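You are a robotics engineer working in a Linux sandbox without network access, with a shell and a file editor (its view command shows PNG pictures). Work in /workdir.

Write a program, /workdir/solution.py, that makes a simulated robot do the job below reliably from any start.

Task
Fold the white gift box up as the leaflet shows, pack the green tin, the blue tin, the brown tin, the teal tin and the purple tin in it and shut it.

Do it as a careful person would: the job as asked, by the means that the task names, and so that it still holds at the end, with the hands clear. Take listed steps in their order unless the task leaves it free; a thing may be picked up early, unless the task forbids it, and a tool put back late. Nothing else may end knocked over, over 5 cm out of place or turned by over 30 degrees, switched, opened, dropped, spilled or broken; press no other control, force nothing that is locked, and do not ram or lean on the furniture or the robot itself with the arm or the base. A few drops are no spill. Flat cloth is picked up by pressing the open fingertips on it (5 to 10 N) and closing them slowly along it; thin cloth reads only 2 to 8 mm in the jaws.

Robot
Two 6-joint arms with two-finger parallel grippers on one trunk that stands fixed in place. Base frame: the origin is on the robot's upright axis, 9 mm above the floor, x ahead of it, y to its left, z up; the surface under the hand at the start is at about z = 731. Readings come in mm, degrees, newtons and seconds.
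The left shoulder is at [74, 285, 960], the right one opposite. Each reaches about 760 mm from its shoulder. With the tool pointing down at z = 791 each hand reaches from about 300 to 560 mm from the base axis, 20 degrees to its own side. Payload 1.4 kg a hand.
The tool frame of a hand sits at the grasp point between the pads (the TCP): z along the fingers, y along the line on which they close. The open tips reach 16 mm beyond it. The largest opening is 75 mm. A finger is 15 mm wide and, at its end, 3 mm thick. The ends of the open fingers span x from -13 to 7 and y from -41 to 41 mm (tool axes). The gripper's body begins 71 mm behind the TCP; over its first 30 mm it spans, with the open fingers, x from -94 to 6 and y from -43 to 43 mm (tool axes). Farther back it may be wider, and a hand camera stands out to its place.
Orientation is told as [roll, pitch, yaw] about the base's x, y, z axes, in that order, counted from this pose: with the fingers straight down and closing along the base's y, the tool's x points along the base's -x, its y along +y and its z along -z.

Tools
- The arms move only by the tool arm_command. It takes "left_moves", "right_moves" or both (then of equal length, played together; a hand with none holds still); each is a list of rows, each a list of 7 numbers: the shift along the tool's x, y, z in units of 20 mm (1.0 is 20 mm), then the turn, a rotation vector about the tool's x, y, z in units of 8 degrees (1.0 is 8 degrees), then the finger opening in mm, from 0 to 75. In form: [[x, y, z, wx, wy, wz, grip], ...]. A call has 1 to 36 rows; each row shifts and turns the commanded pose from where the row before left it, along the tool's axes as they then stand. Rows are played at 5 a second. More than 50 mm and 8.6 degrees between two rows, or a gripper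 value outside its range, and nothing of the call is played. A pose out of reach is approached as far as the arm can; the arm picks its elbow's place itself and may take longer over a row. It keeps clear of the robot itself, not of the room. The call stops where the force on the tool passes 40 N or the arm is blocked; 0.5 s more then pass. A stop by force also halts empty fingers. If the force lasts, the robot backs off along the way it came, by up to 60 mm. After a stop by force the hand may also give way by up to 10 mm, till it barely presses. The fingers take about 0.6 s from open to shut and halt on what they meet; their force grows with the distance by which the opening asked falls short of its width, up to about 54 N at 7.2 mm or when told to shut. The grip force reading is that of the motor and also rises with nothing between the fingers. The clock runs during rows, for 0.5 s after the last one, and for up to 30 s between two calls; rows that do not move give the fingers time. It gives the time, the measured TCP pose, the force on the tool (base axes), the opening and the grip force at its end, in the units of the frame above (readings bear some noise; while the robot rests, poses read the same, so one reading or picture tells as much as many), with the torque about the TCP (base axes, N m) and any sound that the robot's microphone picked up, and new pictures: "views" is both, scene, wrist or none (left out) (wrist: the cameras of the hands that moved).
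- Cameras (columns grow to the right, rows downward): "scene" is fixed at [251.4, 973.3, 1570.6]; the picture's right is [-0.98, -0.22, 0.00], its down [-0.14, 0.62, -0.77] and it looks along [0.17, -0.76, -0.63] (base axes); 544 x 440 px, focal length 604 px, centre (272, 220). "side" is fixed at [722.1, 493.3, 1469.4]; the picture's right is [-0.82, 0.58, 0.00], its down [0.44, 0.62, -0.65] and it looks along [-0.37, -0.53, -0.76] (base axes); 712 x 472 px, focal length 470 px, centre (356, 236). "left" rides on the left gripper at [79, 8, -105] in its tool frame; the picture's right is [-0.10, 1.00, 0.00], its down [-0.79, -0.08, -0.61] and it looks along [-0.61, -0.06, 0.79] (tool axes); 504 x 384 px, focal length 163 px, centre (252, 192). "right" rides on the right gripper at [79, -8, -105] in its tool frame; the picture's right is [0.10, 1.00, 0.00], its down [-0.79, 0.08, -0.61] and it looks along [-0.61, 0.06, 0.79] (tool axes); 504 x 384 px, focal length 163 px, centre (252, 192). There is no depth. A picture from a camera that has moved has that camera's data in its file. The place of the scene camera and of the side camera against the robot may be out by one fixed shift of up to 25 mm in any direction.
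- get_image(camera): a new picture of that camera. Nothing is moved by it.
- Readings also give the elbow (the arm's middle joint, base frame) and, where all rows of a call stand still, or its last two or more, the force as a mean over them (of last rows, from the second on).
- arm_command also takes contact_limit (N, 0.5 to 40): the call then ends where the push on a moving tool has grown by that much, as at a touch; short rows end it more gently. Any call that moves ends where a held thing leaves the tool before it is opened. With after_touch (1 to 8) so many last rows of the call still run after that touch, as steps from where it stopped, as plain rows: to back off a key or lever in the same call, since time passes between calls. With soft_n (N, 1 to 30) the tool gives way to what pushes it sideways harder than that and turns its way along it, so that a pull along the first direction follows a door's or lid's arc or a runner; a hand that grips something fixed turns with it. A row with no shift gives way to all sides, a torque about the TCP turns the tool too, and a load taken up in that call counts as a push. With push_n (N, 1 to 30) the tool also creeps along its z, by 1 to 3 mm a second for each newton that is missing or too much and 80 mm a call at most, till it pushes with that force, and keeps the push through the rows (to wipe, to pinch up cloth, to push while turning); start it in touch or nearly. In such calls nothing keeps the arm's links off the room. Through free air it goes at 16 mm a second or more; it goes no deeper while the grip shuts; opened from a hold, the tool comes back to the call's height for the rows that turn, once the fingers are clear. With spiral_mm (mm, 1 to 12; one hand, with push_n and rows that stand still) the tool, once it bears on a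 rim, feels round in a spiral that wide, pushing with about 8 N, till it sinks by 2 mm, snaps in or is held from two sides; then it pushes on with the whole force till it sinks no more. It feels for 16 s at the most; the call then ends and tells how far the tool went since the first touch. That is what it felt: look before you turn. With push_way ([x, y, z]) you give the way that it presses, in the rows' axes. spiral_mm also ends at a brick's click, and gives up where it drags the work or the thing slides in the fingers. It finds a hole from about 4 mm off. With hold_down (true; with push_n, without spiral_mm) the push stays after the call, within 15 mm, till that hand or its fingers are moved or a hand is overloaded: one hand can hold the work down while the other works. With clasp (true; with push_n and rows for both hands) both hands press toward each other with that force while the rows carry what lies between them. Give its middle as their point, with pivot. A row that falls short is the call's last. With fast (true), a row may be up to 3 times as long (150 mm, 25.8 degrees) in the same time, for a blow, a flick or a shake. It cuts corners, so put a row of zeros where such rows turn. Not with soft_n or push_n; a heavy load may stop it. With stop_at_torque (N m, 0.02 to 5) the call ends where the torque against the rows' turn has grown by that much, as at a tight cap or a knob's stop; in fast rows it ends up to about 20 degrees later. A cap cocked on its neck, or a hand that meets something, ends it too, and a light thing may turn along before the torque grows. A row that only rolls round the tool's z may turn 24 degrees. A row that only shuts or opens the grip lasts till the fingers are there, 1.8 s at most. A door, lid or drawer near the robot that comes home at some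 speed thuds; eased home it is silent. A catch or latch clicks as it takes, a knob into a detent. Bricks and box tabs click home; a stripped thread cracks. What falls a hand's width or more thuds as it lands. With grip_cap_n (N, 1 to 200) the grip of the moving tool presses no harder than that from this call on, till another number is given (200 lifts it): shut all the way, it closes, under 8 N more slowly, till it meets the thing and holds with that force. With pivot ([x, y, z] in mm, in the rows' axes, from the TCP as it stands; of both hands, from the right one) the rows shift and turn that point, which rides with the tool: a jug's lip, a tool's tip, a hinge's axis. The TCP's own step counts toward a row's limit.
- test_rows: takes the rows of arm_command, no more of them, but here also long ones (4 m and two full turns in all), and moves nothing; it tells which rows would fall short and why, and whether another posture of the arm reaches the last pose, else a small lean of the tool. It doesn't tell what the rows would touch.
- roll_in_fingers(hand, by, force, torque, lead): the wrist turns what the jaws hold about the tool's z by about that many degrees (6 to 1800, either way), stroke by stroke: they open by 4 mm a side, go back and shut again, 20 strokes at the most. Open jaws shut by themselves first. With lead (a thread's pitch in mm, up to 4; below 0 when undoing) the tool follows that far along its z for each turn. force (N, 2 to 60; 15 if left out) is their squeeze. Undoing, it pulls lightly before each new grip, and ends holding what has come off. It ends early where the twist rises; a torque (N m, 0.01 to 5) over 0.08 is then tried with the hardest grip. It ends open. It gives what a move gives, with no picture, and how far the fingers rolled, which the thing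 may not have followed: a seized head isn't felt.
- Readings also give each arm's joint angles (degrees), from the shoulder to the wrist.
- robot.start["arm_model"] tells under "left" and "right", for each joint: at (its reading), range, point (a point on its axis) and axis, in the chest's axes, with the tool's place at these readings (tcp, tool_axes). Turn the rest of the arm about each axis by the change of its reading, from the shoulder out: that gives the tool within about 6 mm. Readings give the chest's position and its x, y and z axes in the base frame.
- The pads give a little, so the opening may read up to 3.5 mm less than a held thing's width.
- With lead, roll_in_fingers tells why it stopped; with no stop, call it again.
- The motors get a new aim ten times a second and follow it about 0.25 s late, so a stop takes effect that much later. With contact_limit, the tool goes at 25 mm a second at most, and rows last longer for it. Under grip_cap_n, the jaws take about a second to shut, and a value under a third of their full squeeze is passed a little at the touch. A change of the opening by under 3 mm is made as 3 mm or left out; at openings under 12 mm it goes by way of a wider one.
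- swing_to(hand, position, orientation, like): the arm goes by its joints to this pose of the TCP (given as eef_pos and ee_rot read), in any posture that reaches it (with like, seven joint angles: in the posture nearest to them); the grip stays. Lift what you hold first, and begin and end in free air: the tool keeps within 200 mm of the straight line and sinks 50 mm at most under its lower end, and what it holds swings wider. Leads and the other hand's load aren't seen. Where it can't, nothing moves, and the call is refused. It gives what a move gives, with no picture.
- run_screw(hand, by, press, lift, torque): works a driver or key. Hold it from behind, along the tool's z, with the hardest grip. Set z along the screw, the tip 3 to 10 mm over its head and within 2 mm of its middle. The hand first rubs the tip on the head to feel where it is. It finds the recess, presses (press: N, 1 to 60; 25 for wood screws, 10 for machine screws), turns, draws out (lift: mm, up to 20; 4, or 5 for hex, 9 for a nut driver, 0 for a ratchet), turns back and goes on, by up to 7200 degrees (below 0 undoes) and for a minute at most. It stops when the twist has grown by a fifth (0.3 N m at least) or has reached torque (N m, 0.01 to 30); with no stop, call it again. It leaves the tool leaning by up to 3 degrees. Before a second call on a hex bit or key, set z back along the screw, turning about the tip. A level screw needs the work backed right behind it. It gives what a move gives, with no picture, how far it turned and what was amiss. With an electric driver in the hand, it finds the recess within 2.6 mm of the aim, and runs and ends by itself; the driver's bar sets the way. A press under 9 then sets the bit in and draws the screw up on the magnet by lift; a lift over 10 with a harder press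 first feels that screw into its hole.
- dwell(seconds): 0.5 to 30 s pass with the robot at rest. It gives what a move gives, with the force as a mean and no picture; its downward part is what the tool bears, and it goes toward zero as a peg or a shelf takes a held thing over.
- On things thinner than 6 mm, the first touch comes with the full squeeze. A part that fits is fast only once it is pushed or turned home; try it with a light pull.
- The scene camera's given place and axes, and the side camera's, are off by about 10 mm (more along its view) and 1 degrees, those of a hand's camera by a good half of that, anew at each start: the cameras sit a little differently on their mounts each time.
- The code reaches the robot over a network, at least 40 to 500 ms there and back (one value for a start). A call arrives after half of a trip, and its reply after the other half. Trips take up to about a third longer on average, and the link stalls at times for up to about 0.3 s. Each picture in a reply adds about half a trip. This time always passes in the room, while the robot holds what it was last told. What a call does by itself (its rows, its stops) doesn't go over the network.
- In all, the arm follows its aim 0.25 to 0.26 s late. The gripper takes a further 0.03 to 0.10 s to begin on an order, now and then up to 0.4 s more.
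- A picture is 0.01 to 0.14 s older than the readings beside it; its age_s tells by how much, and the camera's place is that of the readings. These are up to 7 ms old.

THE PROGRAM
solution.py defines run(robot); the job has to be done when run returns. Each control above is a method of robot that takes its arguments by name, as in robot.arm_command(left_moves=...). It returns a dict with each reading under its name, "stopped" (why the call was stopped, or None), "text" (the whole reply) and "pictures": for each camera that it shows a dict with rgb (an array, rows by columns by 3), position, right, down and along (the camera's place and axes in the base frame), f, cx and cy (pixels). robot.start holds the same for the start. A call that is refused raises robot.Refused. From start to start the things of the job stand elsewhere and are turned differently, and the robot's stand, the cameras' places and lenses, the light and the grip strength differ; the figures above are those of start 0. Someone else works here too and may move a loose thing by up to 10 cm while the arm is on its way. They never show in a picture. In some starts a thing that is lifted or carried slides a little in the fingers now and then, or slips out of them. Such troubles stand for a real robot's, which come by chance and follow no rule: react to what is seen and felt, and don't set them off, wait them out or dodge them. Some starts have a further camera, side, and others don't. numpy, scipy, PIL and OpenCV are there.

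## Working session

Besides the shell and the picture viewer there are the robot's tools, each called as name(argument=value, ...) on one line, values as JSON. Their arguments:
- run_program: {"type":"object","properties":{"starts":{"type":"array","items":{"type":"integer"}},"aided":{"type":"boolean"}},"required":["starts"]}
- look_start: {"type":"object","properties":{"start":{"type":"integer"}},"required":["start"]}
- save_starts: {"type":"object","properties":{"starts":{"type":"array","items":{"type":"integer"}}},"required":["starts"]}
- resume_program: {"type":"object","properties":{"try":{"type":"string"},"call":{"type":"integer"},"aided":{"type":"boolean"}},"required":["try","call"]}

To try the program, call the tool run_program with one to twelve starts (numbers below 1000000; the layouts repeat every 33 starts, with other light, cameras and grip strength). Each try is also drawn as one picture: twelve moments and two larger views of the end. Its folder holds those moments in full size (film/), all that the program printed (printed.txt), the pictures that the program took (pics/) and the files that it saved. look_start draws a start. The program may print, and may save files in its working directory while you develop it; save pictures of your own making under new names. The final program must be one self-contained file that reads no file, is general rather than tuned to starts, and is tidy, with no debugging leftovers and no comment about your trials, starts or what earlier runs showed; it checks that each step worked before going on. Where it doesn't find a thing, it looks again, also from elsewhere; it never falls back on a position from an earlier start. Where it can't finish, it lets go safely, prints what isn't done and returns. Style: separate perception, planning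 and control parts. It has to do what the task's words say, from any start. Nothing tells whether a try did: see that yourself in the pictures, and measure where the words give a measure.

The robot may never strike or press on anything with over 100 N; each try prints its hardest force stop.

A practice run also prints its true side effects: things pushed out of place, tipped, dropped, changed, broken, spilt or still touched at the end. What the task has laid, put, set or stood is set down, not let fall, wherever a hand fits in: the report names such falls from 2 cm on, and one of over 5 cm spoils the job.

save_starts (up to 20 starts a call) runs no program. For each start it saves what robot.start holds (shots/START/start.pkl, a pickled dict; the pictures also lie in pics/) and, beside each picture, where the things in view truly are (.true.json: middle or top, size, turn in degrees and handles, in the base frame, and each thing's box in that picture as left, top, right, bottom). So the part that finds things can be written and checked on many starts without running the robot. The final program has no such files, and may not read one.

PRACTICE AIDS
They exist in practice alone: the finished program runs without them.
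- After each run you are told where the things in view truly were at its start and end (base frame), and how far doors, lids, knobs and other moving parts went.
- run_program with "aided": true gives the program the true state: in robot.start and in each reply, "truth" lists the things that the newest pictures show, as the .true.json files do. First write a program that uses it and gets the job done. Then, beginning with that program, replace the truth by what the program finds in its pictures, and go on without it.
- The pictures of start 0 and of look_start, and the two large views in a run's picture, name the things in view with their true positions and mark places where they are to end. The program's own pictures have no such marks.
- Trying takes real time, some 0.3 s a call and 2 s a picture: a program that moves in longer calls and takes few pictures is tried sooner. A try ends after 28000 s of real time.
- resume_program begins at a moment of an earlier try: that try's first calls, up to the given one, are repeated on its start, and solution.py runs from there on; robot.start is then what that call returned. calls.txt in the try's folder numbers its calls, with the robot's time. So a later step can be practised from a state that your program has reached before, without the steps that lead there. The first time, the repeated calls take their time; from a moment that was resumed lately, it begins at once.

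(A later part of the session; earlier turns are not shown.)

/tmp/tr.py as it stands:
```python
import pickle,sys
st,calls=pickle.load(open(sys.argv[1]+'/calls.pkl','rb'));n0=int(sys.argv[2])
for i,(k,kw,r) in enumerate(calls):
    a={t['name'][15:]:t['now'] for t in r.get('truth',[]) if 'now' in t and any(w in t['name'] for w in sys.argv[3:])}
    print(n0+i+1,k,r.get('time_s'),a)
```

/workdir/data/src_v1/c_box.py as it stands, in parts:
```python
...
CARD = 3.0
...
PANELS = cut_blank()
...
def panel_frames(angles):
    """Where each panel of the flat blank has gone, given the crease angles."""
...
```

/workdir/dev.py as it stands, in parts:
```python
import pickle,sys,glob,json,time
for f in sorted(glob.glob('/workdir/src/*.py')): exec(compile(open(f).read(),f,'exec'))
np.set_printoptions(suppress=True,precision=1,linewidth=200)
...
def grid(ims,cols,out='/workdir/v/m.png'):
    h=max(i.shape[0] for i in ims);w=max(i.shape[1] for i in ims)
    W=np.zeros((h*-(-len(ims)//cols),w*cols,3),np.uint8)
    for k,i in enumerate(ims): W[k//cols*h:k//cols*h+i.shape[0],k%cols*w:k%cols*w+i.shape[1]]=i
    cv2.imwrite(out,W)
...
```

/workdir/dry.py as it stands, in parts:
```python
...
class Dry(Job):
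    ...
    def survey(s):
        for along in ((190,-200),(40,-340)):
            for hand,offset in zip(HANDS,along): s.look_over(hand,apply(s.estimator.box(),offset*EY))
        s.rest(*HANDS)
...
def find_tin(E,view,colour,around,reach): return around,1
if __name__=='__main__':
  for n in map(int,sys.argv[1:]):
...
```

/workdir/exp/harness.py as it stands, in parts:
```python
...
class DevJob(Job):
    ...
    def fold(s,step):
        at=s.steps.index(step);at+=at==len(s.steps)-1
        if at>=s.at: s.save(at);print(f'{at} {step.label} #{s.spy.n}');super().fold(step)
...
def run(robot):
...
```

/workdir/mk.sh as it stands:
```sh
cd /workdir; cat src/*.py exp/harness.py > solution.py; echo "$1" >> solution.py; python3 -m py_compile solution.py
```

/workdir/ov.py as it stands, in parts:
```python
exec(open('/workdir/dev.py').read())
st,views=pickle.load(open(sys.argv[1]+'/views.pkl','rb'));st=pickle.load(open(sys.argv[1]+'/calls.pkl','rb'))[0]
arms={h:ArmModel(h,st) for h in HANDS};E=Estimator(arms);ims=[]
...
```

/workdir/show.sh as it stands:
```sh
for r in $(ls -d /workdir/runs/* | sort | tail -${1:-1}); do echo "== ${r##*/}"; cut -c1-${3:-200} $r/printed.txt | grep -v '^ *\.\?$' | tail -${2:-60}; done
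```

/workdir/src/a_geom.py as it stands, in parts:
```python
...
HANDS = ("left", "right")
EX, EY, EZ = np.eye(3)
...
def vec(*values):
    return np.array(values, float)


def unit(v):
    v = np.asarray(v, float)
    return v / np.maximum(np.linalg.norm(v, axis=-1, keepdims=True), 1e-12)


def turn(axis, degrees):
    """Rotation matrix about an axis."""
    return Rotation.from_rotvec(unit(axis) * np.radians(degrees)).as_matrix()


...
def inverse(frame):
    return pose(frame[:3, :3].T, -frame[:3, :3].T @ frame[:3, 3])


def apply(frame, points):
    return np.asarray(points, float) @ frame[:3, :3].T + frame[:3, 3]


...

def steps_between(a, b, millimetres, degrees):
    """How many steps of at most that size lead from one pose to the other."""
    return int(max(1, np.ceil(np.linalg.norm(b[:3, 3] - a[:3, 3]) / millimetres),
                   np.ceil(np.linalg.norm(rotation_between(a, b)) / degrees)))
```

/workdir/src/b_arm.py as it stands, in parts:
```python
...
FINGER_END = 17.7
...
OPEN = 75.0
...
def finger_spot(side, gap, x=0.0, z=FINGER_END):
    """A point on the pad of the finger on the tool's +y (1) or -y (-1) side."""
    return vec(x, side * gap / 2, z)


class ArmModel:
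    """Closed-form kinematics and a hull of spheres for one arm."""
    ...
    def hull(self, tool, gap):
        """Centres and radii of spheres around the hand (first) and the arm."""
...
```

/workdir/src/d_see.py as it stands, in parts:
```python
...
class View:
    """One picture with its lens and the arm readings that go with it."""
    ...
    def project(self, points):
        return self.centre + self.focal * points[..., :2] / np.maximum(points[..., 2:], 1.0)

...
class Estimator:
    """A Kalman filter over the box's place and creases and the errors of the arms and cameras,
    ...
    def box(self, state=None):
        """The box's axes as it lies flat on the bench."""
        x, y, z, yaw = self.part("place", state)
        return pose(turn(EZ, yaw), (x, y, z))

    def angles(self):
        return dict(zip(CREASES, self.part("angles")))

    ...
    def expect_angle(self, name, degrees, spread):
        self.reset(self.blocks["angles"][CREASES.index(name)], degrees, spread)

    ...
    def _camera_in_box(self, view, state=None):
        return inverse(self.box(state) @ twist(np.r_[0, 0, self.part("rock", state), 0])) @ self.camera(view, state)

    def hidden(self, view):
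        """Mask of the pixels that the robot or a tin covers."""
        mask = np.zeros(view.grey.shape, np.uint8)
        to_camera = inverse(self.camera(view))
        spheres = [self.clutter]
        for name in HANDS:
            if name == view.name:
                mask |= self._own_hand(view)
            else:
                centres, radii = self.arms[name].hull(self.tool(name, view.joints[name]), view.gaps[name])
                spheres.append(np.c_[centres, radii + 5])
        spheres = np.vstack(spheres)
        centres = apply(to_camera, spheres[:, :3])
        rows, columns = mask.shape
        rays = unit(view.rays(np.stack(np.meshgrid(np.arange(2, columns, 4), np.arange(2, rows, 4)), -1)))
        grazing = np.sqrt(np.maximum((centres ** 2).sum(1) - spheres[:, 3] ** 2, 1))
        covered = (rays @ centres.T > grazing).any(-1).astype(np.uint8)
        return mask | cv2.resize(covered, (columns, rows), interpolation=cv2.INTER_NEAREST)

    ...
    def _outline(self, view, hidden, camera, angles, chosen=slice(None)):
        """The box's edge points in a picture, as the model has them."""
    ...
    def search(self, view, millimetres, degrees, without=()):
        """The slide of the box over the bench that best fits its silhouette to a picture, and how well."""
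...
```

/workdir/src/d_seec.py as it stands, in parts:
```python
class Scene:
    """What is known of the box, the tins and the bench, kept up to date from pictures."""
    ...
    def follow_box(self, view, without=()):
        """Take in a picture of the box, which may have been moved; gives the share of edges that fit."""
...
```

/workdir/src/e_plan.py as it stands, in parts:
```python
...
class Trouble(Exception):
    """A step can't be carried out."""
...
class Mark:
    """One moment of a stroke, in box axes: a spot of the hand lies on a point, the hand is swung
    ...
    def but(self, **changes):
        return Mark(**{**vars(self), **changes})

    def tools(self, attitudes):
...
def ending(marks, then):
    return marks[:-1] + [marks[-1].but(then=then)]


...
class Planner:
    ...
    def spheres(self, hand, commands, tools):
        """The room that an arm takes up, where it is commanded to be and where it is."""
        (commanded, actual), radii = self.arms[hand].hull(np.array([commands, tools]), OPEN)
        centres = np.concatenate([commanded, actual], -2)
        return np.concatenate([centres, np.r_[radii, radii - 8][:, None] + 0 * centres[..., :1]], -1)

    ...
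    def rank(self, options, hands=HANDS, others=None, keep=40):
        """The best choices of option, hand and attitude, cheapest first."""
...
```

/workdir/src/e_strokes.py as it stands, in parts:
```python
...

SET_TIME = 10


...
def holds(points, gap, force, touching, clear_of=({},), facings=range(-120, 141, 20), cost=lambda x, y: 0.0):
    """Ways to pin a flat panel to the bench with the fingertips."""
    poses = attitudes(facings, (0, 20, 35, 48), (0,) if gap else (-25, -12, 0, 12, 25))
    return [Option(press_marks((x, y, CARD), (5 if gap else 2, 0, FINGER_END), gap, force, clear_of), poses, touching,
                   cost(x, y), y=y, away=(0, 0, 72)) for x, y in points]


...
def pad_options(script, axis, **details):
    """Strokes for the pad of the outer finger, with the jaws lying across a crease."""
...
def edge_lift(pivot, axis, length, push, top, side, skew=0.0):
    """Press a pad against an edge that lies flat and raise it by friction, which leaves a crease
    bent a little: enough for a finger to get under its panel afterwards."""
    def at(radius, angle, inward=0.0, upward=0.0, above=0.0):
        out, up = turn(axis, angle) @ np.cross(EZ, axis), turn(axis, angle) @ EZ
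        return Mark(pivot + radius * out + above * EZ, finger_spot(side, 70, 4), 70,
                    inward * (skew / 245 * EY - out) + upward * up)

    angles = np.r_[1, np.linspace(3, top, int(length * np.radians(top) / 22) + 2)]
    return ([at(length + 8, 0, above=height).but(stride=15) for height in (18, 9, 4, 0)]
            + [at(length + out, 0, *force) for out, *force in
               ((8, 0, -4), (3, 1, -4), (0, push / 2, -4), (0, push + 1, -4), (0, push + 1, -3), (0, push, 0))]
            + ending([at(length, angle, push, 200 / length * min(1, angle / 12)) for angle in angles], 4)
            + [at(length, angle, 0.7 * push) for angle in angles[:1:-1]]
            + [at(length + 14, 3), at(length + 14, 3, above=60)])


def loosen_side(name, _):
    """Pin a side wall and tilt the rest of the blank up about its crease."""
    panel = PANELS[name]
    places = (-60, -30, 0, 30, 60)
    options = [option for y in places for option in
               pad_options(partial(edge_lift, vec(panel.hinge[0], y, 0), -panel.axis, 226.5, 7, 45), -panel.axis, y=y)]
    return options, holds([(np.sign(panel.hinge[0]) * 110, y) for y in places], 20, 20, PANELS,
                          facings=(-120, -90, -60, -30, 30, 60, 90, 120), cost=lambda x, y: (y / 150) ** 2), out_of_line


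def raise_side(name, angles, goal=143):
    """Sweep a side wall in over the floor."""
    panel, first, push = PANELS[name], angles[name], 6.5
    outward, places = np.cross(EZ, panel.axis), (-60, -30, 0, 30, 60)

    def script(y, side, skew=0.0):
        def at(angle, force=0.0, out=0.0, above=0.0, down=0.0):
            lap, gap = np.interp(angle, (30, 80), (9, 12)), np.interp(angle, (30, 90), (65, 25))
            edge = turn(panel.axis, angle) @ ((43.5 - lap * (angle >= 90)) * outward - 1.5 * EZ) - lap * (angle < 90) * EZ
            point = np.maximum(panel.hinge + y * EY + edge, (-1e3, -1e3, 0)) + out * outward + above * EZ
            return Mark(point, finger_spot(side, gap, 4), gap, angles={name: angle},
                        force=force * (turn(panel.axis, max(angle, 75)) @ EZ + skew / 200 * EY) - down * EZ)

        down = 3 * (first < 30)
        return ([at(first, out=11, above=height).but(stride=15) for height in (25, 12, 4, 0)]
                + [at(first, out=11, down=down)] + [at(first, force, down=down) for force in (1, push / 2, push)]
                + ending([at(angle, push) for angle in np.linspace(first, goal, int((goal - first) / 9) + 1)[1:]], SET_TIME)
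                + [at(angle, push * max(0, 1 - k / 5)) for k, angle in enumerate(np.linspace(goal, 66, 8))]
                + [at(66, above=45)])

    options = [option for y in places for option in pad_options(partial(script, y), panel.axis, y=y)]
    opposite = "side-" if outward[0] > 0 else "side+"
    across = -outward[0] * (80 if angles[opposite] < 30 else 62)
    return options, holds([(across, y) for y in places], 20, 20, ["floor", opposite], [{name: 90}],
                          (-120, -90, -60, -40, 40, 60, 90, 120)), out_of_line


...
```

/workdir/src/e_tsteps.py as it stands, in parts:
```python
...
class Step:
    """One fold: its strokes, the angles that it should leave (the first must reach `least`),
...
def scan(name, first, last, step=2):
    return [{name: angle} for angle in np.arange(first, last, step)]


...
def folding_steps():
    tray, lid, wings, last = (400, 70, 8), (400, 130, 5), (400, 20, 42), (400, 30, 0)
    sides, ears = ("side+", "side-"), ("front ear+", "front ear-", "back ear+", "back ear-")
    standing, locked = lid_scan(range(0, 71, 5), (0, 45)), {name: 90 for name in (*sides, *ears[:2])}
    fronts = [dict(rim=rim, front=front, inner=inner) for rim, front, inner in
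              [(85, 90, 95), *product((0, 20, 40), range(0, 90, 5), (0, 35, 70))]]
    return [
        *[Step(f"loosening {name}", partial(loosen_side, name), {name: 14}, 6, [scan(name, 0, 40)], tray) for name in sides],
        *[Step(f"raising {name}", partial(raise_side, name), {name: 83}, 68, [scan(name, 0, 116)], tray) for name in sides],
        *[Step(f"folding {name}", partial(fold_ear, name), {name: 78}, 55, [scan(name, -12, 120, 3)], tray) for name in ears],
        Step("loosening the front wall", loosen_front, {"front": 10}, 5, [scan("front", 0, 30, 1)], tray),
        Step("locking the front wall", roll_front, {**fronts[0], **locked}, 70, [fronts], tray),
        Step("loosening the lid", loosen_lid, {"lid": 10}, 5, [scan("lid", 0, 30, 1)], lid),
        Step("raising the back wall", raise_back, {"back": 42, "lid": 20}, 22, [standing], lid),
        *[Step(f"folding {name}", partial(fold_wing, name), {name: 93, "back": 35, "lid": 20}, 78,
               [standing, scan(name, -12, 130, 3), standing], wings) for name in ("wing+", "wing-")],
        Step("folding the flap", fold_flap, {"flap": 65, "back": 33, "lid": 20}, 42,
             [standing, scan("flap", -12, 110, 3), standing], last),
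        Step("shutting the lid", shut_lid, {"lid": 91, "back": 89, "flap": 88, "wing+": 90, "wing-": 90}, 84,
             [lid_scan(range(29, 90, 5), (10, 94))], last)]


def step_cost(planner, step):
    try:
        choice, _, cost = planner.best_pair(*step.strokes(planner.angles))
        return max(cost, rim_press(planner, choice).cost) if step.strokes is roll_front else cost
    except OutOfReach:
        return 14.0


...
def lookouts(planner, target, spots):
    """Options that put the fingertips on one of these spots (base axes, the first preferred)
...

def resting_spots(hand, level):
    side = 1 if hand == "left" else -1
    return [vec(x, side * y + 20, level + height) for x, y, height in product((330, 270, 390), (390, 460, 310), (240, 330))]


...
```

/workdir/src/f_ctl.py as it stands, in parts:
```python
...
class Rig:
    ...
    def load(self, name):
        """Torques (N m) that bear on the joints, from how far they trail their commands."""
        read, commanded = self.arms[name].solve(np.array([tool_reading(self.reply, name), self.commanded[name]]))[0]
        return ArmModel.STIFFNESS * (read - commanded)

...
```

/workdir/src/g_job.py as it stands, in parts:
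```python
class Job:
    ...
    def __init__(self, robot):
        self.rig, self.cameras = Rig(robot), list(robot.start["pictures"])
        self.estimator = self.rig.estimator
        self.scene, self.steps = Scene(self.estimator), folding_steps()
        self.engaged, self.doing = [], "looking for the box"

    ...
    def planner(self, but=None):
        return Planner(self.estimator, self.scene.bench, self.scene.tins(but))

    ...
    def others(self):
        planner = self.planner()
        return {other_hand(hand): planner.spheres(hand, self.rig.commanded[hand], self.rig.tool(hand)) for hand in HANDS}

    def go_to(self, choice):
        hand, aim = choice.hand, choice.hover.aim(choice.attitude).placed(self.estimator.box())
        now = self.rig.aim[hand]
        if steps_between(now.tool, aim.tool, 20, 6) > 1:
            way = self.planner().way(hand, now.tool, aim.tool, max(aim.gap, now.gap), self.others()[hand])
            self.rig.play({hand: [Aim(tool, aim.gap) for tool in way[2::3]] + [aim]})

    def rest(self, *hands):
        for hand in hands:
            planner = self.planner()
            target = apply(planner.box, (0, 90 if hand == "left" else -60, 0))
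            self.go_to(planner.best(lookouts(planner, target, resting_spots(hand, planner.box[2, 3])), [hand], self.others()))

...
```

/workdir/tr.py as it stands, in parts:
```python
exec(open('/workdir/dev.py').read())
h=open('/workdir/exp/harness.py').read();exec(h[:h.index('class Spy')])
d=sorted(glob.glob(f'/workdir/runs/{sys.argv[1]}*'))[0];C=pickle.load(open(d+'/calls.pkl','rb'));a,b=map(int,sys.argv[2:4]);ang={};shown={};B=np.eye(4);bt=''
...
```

```bash
cd /workdir && python3 - <<'E'
import pickle,numpy as np
for n in range(0,32,2):
    s=pickle.load(open(f'shots/{n}/start.pkl','rb'));W=pickle.load(open(f'data/W{n}.pkl','rb'))
    print(n,W['box'][:2,3].round(),*[(k[:2],np.round(p['position']).astype(int).tolist()) for k,p in s['pictures'].items() if k in('scene','side')])
print(s['arm_model']['left']['range'])
E
```

```text
0 [331.  12.] ('sc', [251, 973, 1571]) ('si', [722, 493, 1469])
2 [355.  39.] ('sc', [105, 780, 1385]) ('si', [-552, 1094, 1818])
4 [376.   1.] ('sc', [56, 652, 1356]) ('si', [734, 472, 1546])
6 [488. 249.] ('sc', [30, 775, 1535]) ('si', [-283, 1216, 2055])
8 [515. -77.] ('sc', [459, 542, 1458]) ('si', [666, -941, 1691])
10 [461. 123.] ('sc', [31, 700, 1381]) ('si', [-311, 1211, 1810])
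12 [357. 147.] ('sc', [136, 1143, 1551]) ('si', [-57, 1881, 2028])
14 [323.  41.] ('sc', [203, 727, 1365]) ('si', [588, 1341, 1779])
16 [502. -14.] ('sc', [380, 492, 1579]) ('si', [694, -492, 1578])
18 [395. 252.] ('sc', [855, 28, 1602]) ('si', [59, 720, 1552])
20 [362.  14.] ('sc', [654, 1007, 1560]) ('si', [-129, 910, 1560])
22 [322. 139.] ('sc', [226, 862, 1322]) ('si', [-312, 1204, 1891])
24 [386. 190.] ('sc', [13, 1054, 1630]) ('si', [683, -404, 1415])
26 [373.  61.] ('sc', [314, 797, 1342]) ('si', [298, -1075, 1251])
28 [487. 117.] ('sc', [54, 802, 1340]) ('si', [-274, 1369, 1703])
30 [332. 172.] ('sc', [838, -336, 1497]) ('si', [-22, 601, 1555])
[[-148.0, 173.0], [-88.0, 118.0], [0.0, 0.0], [2.0, 175.0], [-88.0, 88.0], [2.0, 178.0], [-118.0, 118.0]]
```

```bash
cd /workdir && cat > ed.py <<'E'
import glob,re
def _find(old):
    fs=[f for f in glob.glob('/workdir/src/*.py') if old in open(f).read()]
    assert len(fs)==1 and open(fs[0]).read().count(old)==1,(old,fs)
    return fs[0],open(fs[0]).read()
def sub(old,new):
    f,s=_find(old);open(f,'w').write(s.replace(old,new))
def redef(head,new):
    """replace the def/class that begins with head (incl. indentation) by new"""
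    f,s=_find('\n'+head);a=s.index('\n'+head)+1;ind=len(head)-len(head.lstrip())
    m=re.compile(r'\n\n+ {0,%d}\S'%ind).search(s,a);b=m.start() if m else len(s.rstrip('\n'))
    open(f,'w').write(s[:a]+new.strip('\n')+s[b:] if new else s[:a].rstrip('\n')+s[b:])
E
python3 - <<'E'
from ed import *
redef('def loosen_side(','''
def side_mark(name, y, side, skew, angle, force=0.0, out=0.0, above=0.0, down=0.0, deeper=0.0):
    """The outer finger's pad against a side wall."""
    panel = PANELS[name]
    outward = np.cross(EZ, panel.axis)
    lap, gap = np.interp(angle, (30, 80), (9, 12 + deeper)), np.interp(angle, (30, 90), (65, 25))
    edge = turn(panel.axis, angle) @ ((43.5 - lap * (angle >= 90)) * outward - 1.5 * EZ) - lap * (angle < 90) * EZ
    point = np.maximum(panel.hinge + y * EY + edge, (-1e3, -1e3, 0)) + out * outward + above * EZ
    return Mark(point, finger_spot(side, gap, 4), gap, angles={name: angle},
                force=force * (turn(panel.axis, max(angle, 75)) @ EZ + skew / 200 * EY) - down * EZ)


def sweep_marks(at, first, goal):
    down = 3 * (first < 30)
    return ([at(first, out=11, above=height).but(stride=15) for height in (25, 12, 4, 0)]
            + [at(first, out=11, down=down)] + [at(first, force, down=down) for force in (1, SIDE_PUSH / 2, SIDE_PUSH)]
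            + [at(angle, SIDE_PUSH) for angle in np.linspace(first, goal, max(0, int((goal - first) / 9)) + 2)[1:]])


def pinch_lift(name, first, y, side, skew=0.0):
    """Stand a loosened side wall up, pinch it and lift the floor by it about the opposite crease."""
    panel = PANELS[name]
    marks = sweep_marks(partial(side_mark, name, y, side, skew, deeper=7), first, 80)

    def at(tilt, gap=CARD, above=0.0):
        foot = panel.hinge * (-1, 1, 1) + turn(panel.axis, tilt) @ (panel.hinge * (2, 0, 0))
        return Mark(foot + (0, y, 24 + above), (4, 0, FINGER_END), gap, min(1, tilt / 12) * turn(panel.axis, tilt) @ EZ,
                    shut=gap == CARD, angles={name: 84})

    tilts = np.linspace(0, 46, 9)
    return (marks + ending([at(0)] * 3, "gripped") + ending([at(tilt) for tilt in tilts], 5)
            + [at(tilt) for tilt in tilts[::-1]] + [at(0, 70)] * 2 + [at(0, 70, 50)])


def loosen_side(name, angles):
    """Pin a side wall and tilt the rest of the blank up about its crease."""
    panel, opposite = PANELS[name], OPPOSITE[name]
    options = [option for y in SIDE_PLACES for option in pad_options(
        partial(pinch_lift, opposite, angles[opposite], y) if angles[opposite] > 6 else
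        partial(edge_lift, vec(panel.hinge[0], y, 0), -panel.axis, 226.5, 7, 45), -panel.axis, y=y)]
    return options, holds([(np.sign(panel.hinge[0]) * 110, y) for y in SIDE_PLACES], 20, 20, PANELS,
                          facings=(-120, -90, -60, -30, 30, 60, 90, 120), cost=lambda x, y: (y / 150) ** 2), out_of_line
''')
redef('def raise_side(','''
def raise_side(name, angles, goal=143):
    """Sweep a side wall in over the floor."""
    def script(y, side, skew=0.0):
        at = partial(side_mark, name, y, side, skew)
        return (ending(sweep_marks(at, angles[name], goal), SET_TIME)
                + [at(angle, SIDE_PUSH * max(0, 1 - k / 5)) for k, angle in enumerate(np.linspace(goal, 66, 8))]
                + [at(66, above=45)])

    options = [option for y in SIDE_PLACES for option in pad_options(partial(script, y), PANELS[name].axis, y=y)]
    across = -np.sign(PANELS[name].hinge[0]) * (80 if angles[OPPOSITE[name]] < 30 else 62)
    return options, holds([(across, y) for y in SIDE_PLACES], 20, 20, ["floor", OPPOSITE[name]], [{name: 90}],
                          (-120, -90, -60, -40, 40, 60, 90, 120)), out_of_line
''')
sub('SET_TIME = 10\n','''SET_TIME, SIDE_PUSH, SIDE_PLACES = 10, 6.5, (-60, -30, 0, 30, 60)
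OPPOSITE = {"side+": "side-", "side-": "side+"}
''')
redef('def resting_spots(','''
def resting_place(planner, hand, eyes, others):
    """Where a hand waits: aside, with the box in view, and hiding little of it from the fixed cameras."""
    side = 1 if hand == "left" else -1
    spots = [vec(x, side * y + 20, planner.box[2, 3] + height) for height in (240, 330)
             for x, y in [*product((330, 270, 390), (390, 460, 310)), (200, 560), (130, 580), (450, 250)]]
    corners = np.vstack([apply(planner.box @ frame, PANELS[name].outline) for name, frame in panel_frames(planner.angles).items()])

    def cost(choice):
        centres, radii = planner.arms[hand].hull(choice.tools[-1], OPEN)
        return choice.cost + 12 * np.mean([behind_spheres(unit(corners - eye), centres - eye, radii) for eye in eyes])

    choices = planner.rank(lookouts(planner, apply(planner.box, (0, 15 + 75 * side, 0)), spots), [hand], others, keep=2)
    if not choices:
        raise Trouble(f"the {hand} hand has nowhere to wait")
    return min(choices, key=cost)
''')
sub('''        grazing = np.sqrt(np.maximum((centres ** 2).sum(1) - spheres[:, 3] ** 2, 1))
        covered = (rays @ centres.T > grazing).any(-1).astype(np.uint8)
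''','''        covered = behind_spheres(rays, centres, spheres[:, 3]).astype(np.uint8)
''')
sub('''def steps_between(''','''def behind_spheres(rays, centres, radii):
    """Whether unit rays from the origin meet any of the spheres."""
    return (rays @ centres.T > np.sqrt(np.maximum((centres ** 2).sum(1) - radii ** 2, 1))).any(-1)


def steps_between(''')
redef('    def rest(','''
    def rest(self, *hands):
        for hand in hands:
            self.go_to(resting_place(self.planner(), hand, self.eyes, self.others()))
''')
sub('''        self.estimator = self.rig.estimator
''','''        self.eyes = [vec(*picture["position"]) for name, picture in robot.start["pictures"].items() if name not in HANDS]
        self.estimator = self.rig.estimator
''')
sub('''        *[Step(f"loosening {name}", partial(loosen_side, name), {name: 14}, 6, [scan(name, 0, 40)], tray) for name in sides],
''','''        Step("loosening side+", partial(loosen_side, "side+"), {"side+": 14, "side-": 1}, 7,
             [scan("side+", 0, 40), scan("side-", 0, 60)], tray),
        Step("loosening side-", partial(loosen_side, "side-"), {"side-": 14, "side+": 45}, 7,
             [scan("side+", 0, 90), scan("side-", 0, 40)], tray),
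''')
E
cat > qd.py <<'E'
__name__='x'
exec(open('/workdir/dry.py').read())
j=Dry(int(sys.argv[1]));j.ATTEMPTS=1;j.survey()
for st in j.steps[:int(sys.argv[2])]: print(st.label,round(step_cost(j.planner(),st),1));j.fold(st)
print(j.out)
E
OMP_NUM_THREADS=1 python3 qd.py 5 4; ./mk.sh; tail -n +9 /tmp/dryall.txt
```

```text
loosening side+ 0.8
loosening side- 0.8
raising side+ 1.5
raising side- 1.6
[]
12 OK 61s [fol front ear->[437 172   0]] park[ 511 -223] [loc rim>[397  47   8]] [fol wing+>[397  22  40]] [shu lid>[397  22   0]]
11 FAIL folding back ear-: the fold doesn't hold @fold 115s !folding back ear-: there is no better place for the box
13 OK 48s [loc rim>[436 110  -6]] [fol wing+>[396  35  42]] [shu lid>[396  35   2]]
```

run_program(starts=[5], aided=true)

```text
start 5: the program ran to its end; ended at 431 s after 130 calls; force stops 0; side effects: none; picture: runs/066_start5/film.png
truly, at the start (base frame, mm): white gift box middle [378.0, 47.0, 739.0], turned -2.0 degrees; tin middle [264.0, -175.0, 750.0], turned 125.0 degrees; white gift box inside top [378.0, 49.0, 740.0], turned -2.0 degrees; tin middle [385.0, -234.0, 750.0], turned 14.0 degrees; tin middle [685.0, -129.0, 750.0], turned 140.0 degrees; tin middle [490.0, -208.0, 750.0], turned -169.0 degrees; tin middle [610.0, -216.0, 750.0], turned -102.0 degrees; white gift box left side middle [265.0, 51.0, 739.0], turned to 0.0 degrees (shut 90.0, open 0.0); white gift box left front ear middle [262.0, -69.0, 739.0], turned to 0.0 degrees (shut 90.0, open 0.0); white gift box left back ear middle [269.0, 169.0, 739.0], turned to 0.0 degrees (shut 90.0, open 0.0); white gift box front wall middle [375.0, -71.0, 739.0], turned to -0.0 degrees (shut 90.0, open 0.0); white gift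 box inner wall middle [373.0, -120.0, 739.0], turned to 0.0 degrees (shut 90.0, open 0.0); white gift box wall top middle [374.0, -96.0, 739.0], turned to 0.0 degrees (shut 90.0, open 0.0); white gift box back wall middle [382.0, 166.0, 739.0], turned to -0.0 degrees (shut 90.0, open 0.0); white gift box right side middle [491.0, 44.0, 739.0], turned to 0.0 degrees (shut 90.0, open 0.0); driftwood stick middle [289.0, -392.0, 746.0], turned -97.0 degrees
truly, at the end (base frame, mm): white gift box middle [380.0, 47.0, 739.0], turned -1.0 degrees; tin middle [264.0, -175.0, 750.0], turned 125.0 degrees; white gift box inside top [380.0, 49.0, 740.0], turned -1.0 degrees; tin middle [385.0, -234.0, 750.0], turned 14.0 degrees; tin middle [685.0, -129.0, 750.0], turned 140.0 degrees; tin middle [490.0, -208.0, 750.0], turned -169.0 degrees; tin middle [610.0, -216.0, 750.0], turned -102.0 degrees; driftwood stick middle [289.0, -392.0, 746.0], turned -97.0 degrees; driftwood stick middle [347.0, -411.0, 746.0], turned -96.0 degrees; driftwood stick middle [409.0, -390.0, 746.0], turned -92.0 degrees; white gift box lid flap middle [387.0, 387.0, 739.0], turned to -0.0 degrees (shut 90.0, open 0.0); white gift box left lid wing middle [281.0, 284.0, 739.0], turned to 1.3 degrees (shut 90.0, open 0.0); driftwood stick middle [467.0, -428.0, 746.0], turned -100.0 degrees; white gift box lid middle [385.0, 279.0, 739.0], turned to -0.0 degrees (shut 90.0, open 0.0); drag knob middle [327.0, 603.0, 747.0], turned -94.0 degrees; new spool middle [426.0, 596.0, 757.0], turned 176.0 degrees
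truly, parts that move: white gift box left side turns from 90 (shut) to 0 (open) degrees: 0 at the start, 0 to 46.9 on the way, 16.4 at the end; white gift box left front ear turns from 90 (shut) to 0 (open) degrees: 0 at the start, -0.3 to 1 on the way, 1 at the end; white gift box left back ear turns from 90 (shut) to 0 (open) degrees: 0 at the start, 0 to 0.4 on the way, 0.4 at the end; white gift box front wall turns from 90 (shut) to 0 (open) degrees: -0 at the start, -0 to 2.5 on the way, 0.8 at the end; white gift box inner wall turns from 90 (shut) to 0 (open) degrees: 0 at the start, 0 to 0 on the way, -0 at the end; white gift box wall top turns from 90 (shut) to 0 (open) degrees: 0 at the start, 0 to 0 on the way, -0 at the end; white gift box back wall turns from 90 (shut) to 0 (open) degrees: -0 at the start, -0 to 6.3 on the way, 0 at the end; white gift box right side turns from 90 (shut) to 0 (open) degrees: 0 at the start, 0 to 101.8 on the way, 59.2 at the end
                                                                                                                                                                                                                                                                                                                                                                                                                                                                                                                                                                                                                                                                                                                                                                                                                                                                                                                                                                                                                                                                                                                                                                                                                                                                                                                                                                                                                                                              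                                                                                                                                                                                                                                                                                                                                                                                                                                                                                                                                                                                                                                                                                                                                                                                                                                                                                                                                                                                                                                                                                                                                    .
```

```bash
cd /workdir && ./show.sh 1 120; tail -n +12 /tmp/dryall.txt
```

```text
== 066_start5
  survey #14 box[388 46 733 -2] err[10 -1 -4 0]
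  tins te[502 -210]e12 pu[622 -219]e12 bl[396 -235]e11 gr[273 -177]e10 br[697 -131]e12
0 loosening side+ #14
    r[110 0](60,35,0) #16 
    l[-143 30](-90,30,6) #19 
  check #30 box[386 45 735 -1] err[5 -3 -2 -0] side+=8/9 side-=0/1
1 loosening side- #30
    l[-110 0](-90,-0,0) #32 
    r[146 -30](90,42,6) #35 
  check #47 box[386 45 735 -1] err[5 -3 -2 -0] side+=46/43 side-=6/9
    r[-110 -30](90,-0,0) #49 
    l[134 0](-90,30,-6) #52 
  check #64 box[386 46 735 -2] err[4 -1 -2 0] side+=38/44 side-=13/16
2 raising side+ #64
    r[-80 0](60,20,0) #66 
    l[138 60](90,-0,6) #70 
  check #81 box[385 47 736 -1] err[4 -0 -1 -0] side+=52/52
    r[-80 0](60,20,0) #83 
    l[131 60](90,-0,6) #87 
  check #98 box[385 47 735 -1] err[4 -0 -2 -0] side+=54/54
    r[-80 0](60,20,0) #100 
    l[129 60](90,-0,6) #103 
  check #114 box[385 47 735 -1] err[4 -0 -2 -0] side+=61/59
    r[-80 0](60,20,0) #116 
    l[125 60](90,-0,6) #119 
  check #130 box[384 47 735 -1] err[4 -0 -2 -0] side+=61/59
Not done from raising side+ on: the fold doesn't hold
END 429s cpu 80s calls 130 views 61
16 OK 131s [fol front ear+>[482  36  -5]] [loc rim>[422  61  27]] [loo lid>[402 111   3]] [fol wing+>[422  36  43]] drag[ 633 -206] drag[ 628 -302] <shutting the lid r(-0,15,0) tins=-3> [shu lid>[402  36   3]]
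15 OK 138s [loo side->[424 214  11]] [fol front ear+>[424 214  -5]] [rai back>[404  89   3]] [fol wing+>[404  64  43]] drag[ 596 -231] [shu lid>[404  39   3]]
18 OK 48s park[381 -67] [fol wing+>[415 102  60]] drag[584 170] [shu lid>[395  52   4]]
17 OK 68s [loc rim>[417  32  17]] [rai back>[417  32 -15]] [fol wing+>[397  32  41]] [shu lid>[397  32   1]]
19 OK 86s [fol front ear+>[429  34   6]] [loc rim>[449 109  22]] [loo lid>[429 109   6]] [fol wing+>[429  34  46]] drag[ 582 -254] <shutting the lid r(-0,15,0) tins=-3> [shu lid>[409  34  -2]]
20 OK 132s [fol front ear+>[342  14   0]] [loc rim>[382 139  24]] [loo lid>[422 -11   0]] [rai back>[342 189  16]] [fol wing+>[402  39  40]] [shu lid>[402  39   0]]
21 OK 120s park[ 364 -347] [loo side->[387 -72   6]] [loc rim>[407  28  22]] [loo lid>[407  78   6]] [fol wing+>[407  28  38]] drag[ 558 -346] [shu lid>[407  28  -2]]
22 OK 105s [loo side+>[382 239  17]] [fol wing+>[402  89  49]] [shu lid>[402  39   1]]
```

```bash
cd /workdir && python3 tr.py 066 20 20;  python3 tr.py 066 36 39; python3 tr.py 066 66 74;  python3 tr.py 066 104 106; for r in $(grep -l "^ *sweep(d,'side+'" runs/*/solution.py | xargs -n1 dirname | tail -1); do echo $r; grep -v '^ *$' $r/printed.txt | cut -c1-200 | head -14; done; sed -n 53,62p exp/lib3.py | cut -c1-260
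```

```text
20 arm 26 l[-10 28 161]F[1 -1 -0]g70 r[106 6 -2]F[4 2 22]g20 [378 47 744 -2 4] wing+=2 side+=4
36 arm 25 l[-111 -3 -0]F[0 -1 23]g20 r[96 -19 43]F[-4 -3 4]g2 [381 48 739 -1 0] side+=83
37 arm 9 l[-111 -3 0]F[0 0 24]g20 r[49 -21 162]F[-2 -2 -3]g2 [359 48 798 -1 40] back=5 back ear+=3 front=2 side-=40 side+=48
38 dwe 0 [359 48 798 -1 40]
39 arm 15 l[-111 -3 0]F[1 -1 23]g20 r[93 -23 75]F[-5 -2 1]g70 [381 48 742 -1 2] back=0 back ear+=1 side-=2 side+=43
67 arm 14 r[-79 3 1]F[0 0 22]g20 [382 47 739 -2 0]
68 arm 36 l[105 86 114]F[4 0 -1]g59 [382 47 739 -2 0]
69 arm 3 l[106 67 73]F[2 -0 0]g59 [382 47 739 -2 0]
71 arm 23 l[73 60 19]F[10 1 3]g26 r[-76 6 3]F[-2 -3 22]g20 [382 47 739 -1 0] side+=91
72 dwe 0 [381 47 739 -1 0]
73 arm 10 l[89 67 73]F[4 -2 -1]g42 r[-78 4 2]F[-0 1 21]g20 [381 47 739 -1 0] side+=52
104 arm 20 l[69 65 21]F[4 2 4]g26 r[-76 6 3]F[-2 -0 23]g20 [381 47 739 -1 0] side+=102
105 dwe 0 [381 47 739 -1 0]
106 arm 10 l[87 70 70]F[-3 1 -1]g41 r[-78 5 2]F[-1 -1 22]g20 [381 47 739 -1 0] side+=59
runs/037_start5
   plan left fpr [90 -0 6] at [64 60 16] cost 0.29 reach=7 other arm=15
   plan right fpr [60 35 0] at [-62 30 3] cost 0.55 box=6 trunk=18
55 hold | r aim[-60 34 6] at[-63 33 6] F[-1 -2 23] g20.5/0 [380 47 739 -2 0] 
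59 sweep | l aim[64 64 16] at[74 66 23] F[3 2 9] g25.4/1 [380 47 739 -2 0] side+=136
63 back | l aim[106 64 76] at[103 66 73] F[0 -1 -4] g36.6/0 [380 47 739 -2 0] side+=81
   plan right fpr [90 40 -6] at [-64 0 16] cost 0.30 box=21 other arm=7
   plan left fpr [-60 -0 0] at [62 60 3] cost 0.16 box=7
70 hold | l aim[64 56 3] at[64 54 5] F[-0 -0 21] g20.1/0 [380 47 739 -2 0] side+=72
74 sweep | r aim[-64 3 19] at[-61 7 30] F[-5 -7 13] g25.7/1 [380 47 739 -2 0] side-=141 front ear-=-11 back ear-=-11
78 back | r aim[-107 2 79] at[-105 2 80] F[-0 -1 1] g36.6/0 [380 47 739 -2 0] side-=86
CKPT sides 81
   plan right fpr [80 20 0] at [-67 -65 22] cost 0.13 box=17
   plan left fpr [20 -0 0] at [0 115 3] cost 0.20 box=21
85 hold | l aim[5 117 3] at[4 118 4] F[0 0 22] g59.4/0 [380 48 739 -2 0] 
    d.to(c,F(th0,out=7,up=25))
    ths=np.linspace(th0,goal,int((goal-th0)/9)+1)[1:]
    both(d,c,hc,[F(th0,out=7,up=u) for u in (12,4,0)]+[F(th0,out=7,down=3),F(th0,1,down=3),F(th0,Fn/2,down=3),F(th0,Fn,down=3)]+[F(t,Fn) for t in ths],'sweep')
    for Fn in more:
        both(d,c,hc,[F(goal,Fn-2),F(goal,Fn),F(goal,Fn)],'more');d.wait(2)
        p=apply(inverse(d.E.box())@d.rig.tool(c.hand),finger_spot(c.side,d.rig.gap(c.hand),4))-pn.hinge;est=np.degrees(np.arctan2(p[2],s*p[0])+1.5/np.hypot(p[0],p[2]));print('   est',round(est),d.spy.ang.get(name))
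        if d.spy.ang.get(name,0)>148: break
    d.wait(10)
    both(d,c,hc,[F(t,Fn*max(0,1-k/5)) for k,t in enumerate(np.linspace(goal,goal*.5-5,8))]+[F(goal*.5-5,up=45)],'back',look=True)
    d.fake(name,.6*goal-3);d.park(c.hand);unhold(d,hc,False);d.park(hc.hand)
```

```bash
cd /workdir && python3 - <<'E'
from ed import *
sub('''            + [at(angle, SIDE_PUSH) for angle in np.linspace(first, goal, max(0, int((goal - first) / 9)) + 2)[1:]])
''','''            + [at(angle, SIDE_PUSH).but(then="settle" if angle > 70 else None)
               for angle in np.linspace(first, goal, max(0, int((goal - first) / 11)) + 2)[1:]])
''')
sub('int(length * np.radians(top) / 22) + 2)]','int(length * np.radians(top) / 12) + 4)]')
sub('for angle in angles], 4)','for angle in angles], 8)')
sub('for angle in angles[:1:-1]]','for angle in angles[:1:-2]]')
sub('226.5, 7, 45)','226.5, 8.5, 43)')
sub('tilts = np.linspace(0, 46, 9)','tilts = np.linspace(0, 50, 9)')
sub('for tilt in tilts], 5)','for tilt in tilts], SET_TIME)')
E
./mk.sh
```

```text
(no output)
```

run_program(starts=[5,2], aided=true)

```text
start 5: the program ran to its end; ended at 640 s after 241 calls; force stops 0; side effects: none; picture: runs/067_start5/film.png
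truly, at the start (base frame, mm): white gift box middle [378.0, 47.0, 739.0], turned -2.0 degrees; tin middle [264.0, -175.0, 750.0], turned 125.0 degrees; white gift box inside top [378.0, 49.0, 740.0], turned -2.0 degrees; tin middle [385.0, -234.0, 750.0], turned 14.0 degrees; tin middle [685.0, -129.0, 750.0], turned 140.0 degrees; tin middle [490.0, -208.0, 750.0], turned -169.0 degrees; tin middle [610.0, -216.0, 750.0], turned -102.0 degrees; white gift box left side middle [265.0, 51.0, 739.0], turned to 0.0 degrees (shut 90.0, open 0.0); white gift box left front ear middle [262.0, -69.0, 739.0], turned to 0.0 degrees (shut 90.0, open 0.0); white gift box left back ear middle [269.0, 169.0, 739.0], turned to 0.0 degrees (shut 90.0, open 0.0); white gift box front wall middle [375.0, -71.0, 739.0], turned to -0.0 degrees (shut 90.0, open 0.0); white gift box inner wall middle [373.0, -120.0, 739.0], turned to 0.0 degrees (shut 90.0, open 0.0); white gift box wall top middle [374.0, -96.0, 739.0], turned to 0.0 degrees (shut 90.0, open 0.0); white gift box back wall middle [382.0, 166.0, 739.0], turned to -0.0 degrees (shut 90.0, open 0.0); white gift box right side middle [491.0, 44.0, 739.0], turned to 0.0 degrees (shut 90.0, open 0.0); driftwood stick middle [289.0, -392.0, 746.0], turned -97.0 degrees
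truly, at the end (base frame, mm): white gift box middle [382.0, 45.0, 739.0], turned -1.0 degrees; tin middle [264.0, -175.0, 750.0], turned 125.0 degrees; white gift box inside top [382.0, 47.0, 740.0], turned -1.0 degrees; tin middle [385.0, -234.0, 750.0], turned 14.0 degrees; tin middle [685.0, -129.0, 750.0], turned 140.0 degrees; tin middle [490.0, -208.0, 750.0], turned -169.0 degrees; tin middle [610.0, -216.0, 750.0], turned -102.0 degrees; driftwood stick middle [289.0, -392.0, 746.0], turned -97.0 degrees; driftwood stick middle [347.0, -411.0, 746.0], turned -96.0 degrees; white gift box lid flap middle [388.0, 385.0, 739.0], turned to -0.0 degrees (shut 90.0, open 0.0); driftwood stick middle [409.0, -390.0, 746.0], turned -92.0 degrees; white gift box left lid wing middle [282.0, 282.0, 739.0], turned to 1.3 degrees (shut 90.0, open 0.0); driftwood stick middle [467.0, -428.0, 746.0], turned -100.0 degrees; white gift box lid middle [386.0, 277.0, 739.0], turned to 0.0 degrees (shut 90.0, open 0.0); drag knob middle [327.0, 603.0, 747.0], turned -94.0 degrees; new spool middle [426.0, 596.0, 757.0], turned 176.0 degrees
truly, parts that move: white gift box left side turns from 90 (shut) to 0 (open) degrees: 0 at the start, -0.1 to 135.8 on the way, 76.6 at the end; white gift box left front ear turns from 90 (shut) to 0 (open) degrees: 0 at the start, -3 to 144.3 on the way, 85.4 at the end; white gift box left back ear turns from 90 (shut) to 0 (open) degrees: 0 at the start, -3 to 0.4 on the way, -1.1 at the end; white gift box front wall turns from 90 (shut) to 0 (open) degrees: -0 at the start, -0 to 2.4 on the way, 0 at the end; white gift box inner wall turns from 90 (shut) to 0 (open) degrees: 0 at the start, 0 to 0 on the way, -0 at the end; white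 gift box wall top turns from 90 (shut) to 0 (open) degrees: 0 at the start, 0 to 0 on the way, -0 at the end; white gift box back wall turns from 90 (shut) to 0 (open) degrees: -0 at the start, -0 to 12 on the way, -0 at the end; white gift box right side turns from 90 (shut) to 0 (open) degrees: 0 at the start, 0 to 135.2 on the way, 78.7 at the end
                                                                                                                                                                                                                                                                                                                                                                                                                                                                                                                                                                                                                                                                                                                                                                                                                                                                                                                                                                                                                                                                                                                                                                                                                                                                                                                                                                                                                                                                                                                                                                                                                                                                                                                                                                                                                                                                                                                                                                                                                                                                                                                              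                                                                                                                                                                                                                                                                                                                                                                                                                                                                    .

start 2: the program ran to its end; ended at 253 s after 78 calls; force stops 0; side effects: none; picture: runs/067_start2/film.png
truly, at the start (base frame, mm): white gift box middle [355.0, 39.0, 744.0], turned -1.0 degrees; tin middle [436.0, -219.0, 756.0], turned 89.0 degrees; white gift box inside top [355.0, 41.0, 746.0], turned -1.0 degrees; tin middle [262.0, -205.0, 756.0], turned -22.0 degrees; tin middle [545.0, -143.0, 756.0], turned -175.0 degrees; tin middle [643.0, -70.0, 756.0], turned 123.0 degrees; tin middle [559.0, -45.0, 756.0], turned 105.0 degrees; white gift box inner wall middle [353.0, -128.0, 744.0], turned to 0.0 degrees (shut 90.0, open 0.0); white gift box wall top middle [353.0, -104.0, 744.0], turned to 0.0 degrees (shut 90.0, open 0.0); white gift box front wall middle [353.0, -79.0, 744.0], turned to -0.0 degrees (shut 90.0, open 0.0); white gift box left side middle [242.0, 41.0, 744.0], turned to 0.0 degrees (shut 90.0, open 0.0); white gift box left front ear middle [240.0, -79.0, 744.0], turned to -0.0 degrees (shut 90.0, open 0.0); white gift box left back ear middle [244.0, 159.0, 744.0], turned to 0.0 degrees (shut 90.0, open 0.0); driftwood stick middle [407.0, -373.0, 751.0], turned -88.0 degrees; driftwood stick middle [287.0, -383.0, 751.0], turned -93.0 degrees; white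 gift box right front ear middle [466.0, -83.0, 744.0], turned to -0.0 degrees (shut 90.0, open 0.0)
truly, at the end (base frame, mm): white gift box middle [357.0, 38.0, 744.0], turned 0.0 degrees; tin middle [436.0, -219.0, 756.0], turned 89.0 degrees; white gift box inside top [357.0, 40.0, 746.0], turned 0.0 degrees; tin middle [262.0, -205.0, 756.0], turned -22.0 degrees; tin middle [545.0, -143.0, 756.0], turned -175.0 degrees; tin middle [643.0, -70.0, 756.0], turned 123.0 degrees; tin middle [559.0, -45.0, 756.0], turned 105.0 degrees; driftwood stick middle [347.0, -398.0, 751.0], turned -92.0 degrees; driftwood stick middle [287.0, -383.0, 751.0], turned -93.0 degrees; white gift box lid flap middle [359.0, 378.0, 744.0], turned to 0.2 degrees (shut 90.0, open 0.0); driftwood stick middle [407.0, -373.0, 751.0], turned -88.0 degrees; driftwood stick middle [467.0, -409.0, 751.0], turned -96.0 degrees; white gift box lid middle [359.0, 269.0, 744.0], turned to -0.0 degrees (shut 90.0, open 0.0); white gift box left lid wing middle [255.0, 273.0, 744.0], turned to -0.0 degrees (shut 90.0, open 0.0); new spool middle [366.0, 612.0, 763.0], turned 180.0 degrees; driftwood stick middle [527.0, -389.0, 751.0], turned -89.0 degrees
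truly, parts that move: white gift box inner wall turns from 90 (shut) to 0 (open) degrees: 0 at the start, 0 to 0 on the way, -0 at the end; white gift box wall top turns from 90 (shut) to 0 (open) degrees: 0 at the start, 0 to 0 on the way, -0 at the end; white gift box front wall turns from 90 (shut) to 0 (open) degrees: -0 at the start, -0 to 0.7 on the way, 0.7 at the end; white gift box left side turns from 90 (shut) to 0 (open) degrees: 0 at the start, -0.1 to 0.4 on the way, 0.4 at the end; white gift box left front ear turns from 90 (shut) to 0 (open) degrees: -0 at the start, -0 to -0 on the way, 0 at the end; white gift box left back ear turns from 90 (shut) to 0 (open) degrees: 0 at the start, 0 to 0.1 on the way, 0 at the end; white gift box right front ear turns from 90 (shut) to 0 (open) degrees: -0 at the start, -0 to 0.1 on the way, 0.1 at the end; white gift box lid turns from 90 (shut) to 0 (open) degrees: 0 at the start, 0 to 0 on the way, -0 at the end
                                                                                                                                                                                                                                                                                                                                                                                                                                                                                                                                                                                                                                                                                                                                                                                                                                                                                                                                                                                                                                                                                                                                                                                                                                                                                                                                                                                                                                                                    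                                                                                                                                                                                                                                                                                                                                                                                                                                                                                                                                                                                                                                                                                                                                                                                                                                                                                                                                                                                                                                                                                                                              .
```

```bash
cd /workdir && ./show.sh 2 120; tail -n +20 /tmp/dryall.txt | grep -v ' OK '
```

```text
== 067_start2
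  survey #14 box[360 38 737 -1] err[5 -1 -6 0]
  tins br[549 -144]e4 gr[444 -222]e8 bl[267 -206]e5 pu[562 -45]e3 te[657 -78]e16
0 loosening side+ #14
    r[110 0](90,35,0) #16 
    l[-143 30](-78,15,6) #19 
  check #30 box[358 38 739 -1] err[3 -1 -4 0] side+=1/0 side-=2/-0
    r[110 0](90,48,0) #32 
    l[-143 60](-78,-0,6) #35 
  check #46 box[358 38 739 -1] err[1 -1 -4 0] side+=0/-0 side-=2/0
    r[110 0](90,48,0) #48 
    l[-143 60](-78,-0,6) #51 
  check #62 box[358 37 739 -1] err[1 -1 -4 -1] side+=1/-0 side-=3/0
    r[110 0](90,48,0) #64 
    l[-143 60](-78,-0,6) #67 
  check #78 box[358 38 738 -0] err[1 -0 -5 -0] side+=1/-0 side-=2/0
Not done from loosening side+ on: the fold doesn't hold
END 277s cpu 62s calls 78 views 40
== 067_start5
  survey #14 box[388 46 733 -2] err[10 -1 -4 0]
  tins te[502 -210]e12 pu[622 -218]e12 bl[396 -235]e11 gr[274 -176]e10 br[697 -130]e12
0 loosening side+ #14
    r[110 0](90,35,0) #16 
    l[-143 30](-90,30,6) #19 
  check #30 box[387 45 735 -1] err[5 -2 -2 0] side+=10/12 side-=-1/1
1 loosening side- #30
    r[-110 -30](90,-0,0) #32 
    l[146 0](-90,30,-6) #36 
  check #52 box[387 46 735 -1] err[6 -1 -2 0] side+=54/53 side-=6/10
    r[-110 -30](90,-0,0) #54 
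    l[129 -30](-90,30,-6) #57 
  check #77 box[386 45 735 -2] err[4 0 -2 0] side+=51/53 side-=15/18
2 raising side+ #77
    r[-80 0](60,20,0) #79 
    l[131 60](90,-0,6) #83 
  check #121 box[385 45 735 -1] err[4 -1 -2 -0] side+=81/80
3 raising side- #121
    l[62 60](-40,-0,0) #123 
    r[-145 0](90,42,-6) #126 
  check #161 box[382 44 735 -1] err[0 -2 -2 -0] side+=80/64 side-=80/81
4 folding front ear+ #161
    l[0 115](40,-0,0) #163 
    r[109 -132](-60,-0,0) #166 
  check #177 box[384 45 735 -1] err[2 -1 -2 -0] front ear+=84/83
5 folding front ear- #177
    l[0 115](-0,-0,0) #179 
    r[-109 -132](-60,-0,0) #182 
  check #193 box[383 45 735 -1] err[1 -1 -2 -0] front ear-=3/85
    l[0 115](-0,-0,0) #195 
    r[-107 -133](-60,-0,0) #198 
  check #209 box[383 45 734 -1] err[1 -0 -3 -0] front ear-=3/85
    l[0 115](-0,-0,0) #211 
    r[-107 -133](-60,-0,0) #214 
  check #225 box[382 45 734 -1] err[0 -0 -3 -0] front ear-=3/85
    l[0 115](-0,-0,0) #227 
    r[-107 -133](-60,-0,0) #230 
  check #241 box[383 45 734 -1] err[1 -0 -3 -0] front ear-=3/85
Not done from folding front ear- on: the fold doesn't hold
END 730s cpu 99s calls 241 views 82
```

```bash
cd /workdir && python3 tr.py 067_start2 15 22; python3 tr.py 067_start2 33 38; cat > vw.py <<'E'
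exec(open('/workdir/dev.py').read())
def load(run):
    d=sorted(glob.glob(f'/workdir/runs/{run}*'))[0] if not run.startswith('/') else run
    start,vs=pickle.load(open(d+'/views.pkl','rb'));return Estimator({h:ArmModel(h,start) for h in HANDS}),vs
def mk(E,p,state=True):
    v=View(p['name'],dict(p['pic'],rgb=cv2.imdecode(p['png'],1)),p['joints'],p['gaps'])
    if state: E.state,E.covariance=p['state'].copy(),p['cov'].astype(float)
    v.in_box=E._camera_in_box(v);return v
def draw(E,v,angles=None,size=420,names=None,pad=25):
    a={**E.angles(),**(angles or {})};o=E._outline(v,E.hidden(v),v.in_box,a.values());F=panel_frames(a)
    P=v.project(apply(inverse(v.in_box),np.vstack([apply(F[n],PANELS[n].outline) for n in names or PANELS])));H,W=v.grey.shape
    lo=np.clip(P.min(0)-pad,0,(W-20,H-20)).astype(int);hi=np.clip(P.max(0)+pad,lo+19,(W,H)).astype(int);k=size/(hi-lo).max()
    I=cv2.resize(v.rgb[lo[1]:hi[1],lo[0]:hi[0],::-1],None,fx=k,fy=k,interpolation=cv2.INTER_CUBIC)
    for p,c in zip(o.pixels,o.on_card): cv2.circle(I,tuple(int(round(x)) for x in (p-lo+.5)*k-.5),0 if size<400 else 1,(255,100,0) if c else (0,255,0),-1)
    return I
if __name__=='__main__' and len(sys.argv)>2:
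    E,vs=load(sys.argv[1]);a,b=map(int,sys.argv[2:4]);ims=[];names=sys.argv[4].split(',') if len(sys.argv)>4 else None
    for p in vs:
        if a<=p['n']<=b:
            v=mk(E,p);q=vs[min(p['k']+1,len(vs)-1)]
            for k,x in p['ang'].items(): E.expect_angle(k,x,2)
            S=Scene(E);S.loose,S.packed=p['loose'],p['packed'];ql=S.follow_box(v);I=draw(E,v,names=names);cv2.putText(I,f"{p['n']} {p['name']} {ql:.2f}",(3,14),0,.5,(0,255,255));ims.append(I)
    grid(ims,min(3,len(ims)))
E
python3 vw.py 067_start5 183 193 'side+,side-,inner'
```

```text
15 arm 26 r[111 7 77]F[-3 -2 0]g20 [355 39 744 -1 0]
17 arm 14 r[106 6 1]F[-1 -1 22]g20 [355 39 744 -1 0]
18 arm 18 l[-102 31 78]F[0 -1 1]g70 [355 39 744 -1 0]
20 arm 34 l[0 20 162]F[-2 2 -1]g70 r[102 7 0]F[3 -0 22]g20 [355 39 744 -1 0]
21 dwe 0 [355 39 744 -1 0]
22 arm 13 l[-112 30 73]F[0 1 -1]g70 r[105 5 0]F[1 1 22]g20 [355 39 744 -1 0]
33 arm 14 r[101 8 1]F[0 -0 20]g20 [355 39 744 -1 0]
34 arm 18 l[-105 64 75]F[0 -0 1]g70 [355 39 744 -1 0]
36 arm 34 l[4 33 156]F[-1 3 -1]g70 r[75 19 2]F[1 0 22]g20 [357 39 744 -1 0]
37 dwe 0 [357 39 744 -1 0]
38 arm 13 l[-114 58 72]F[1 -0 -3]g70 r[99 10 2]F[-1 -0 22]g20 [357 39 744 -1 0]
```

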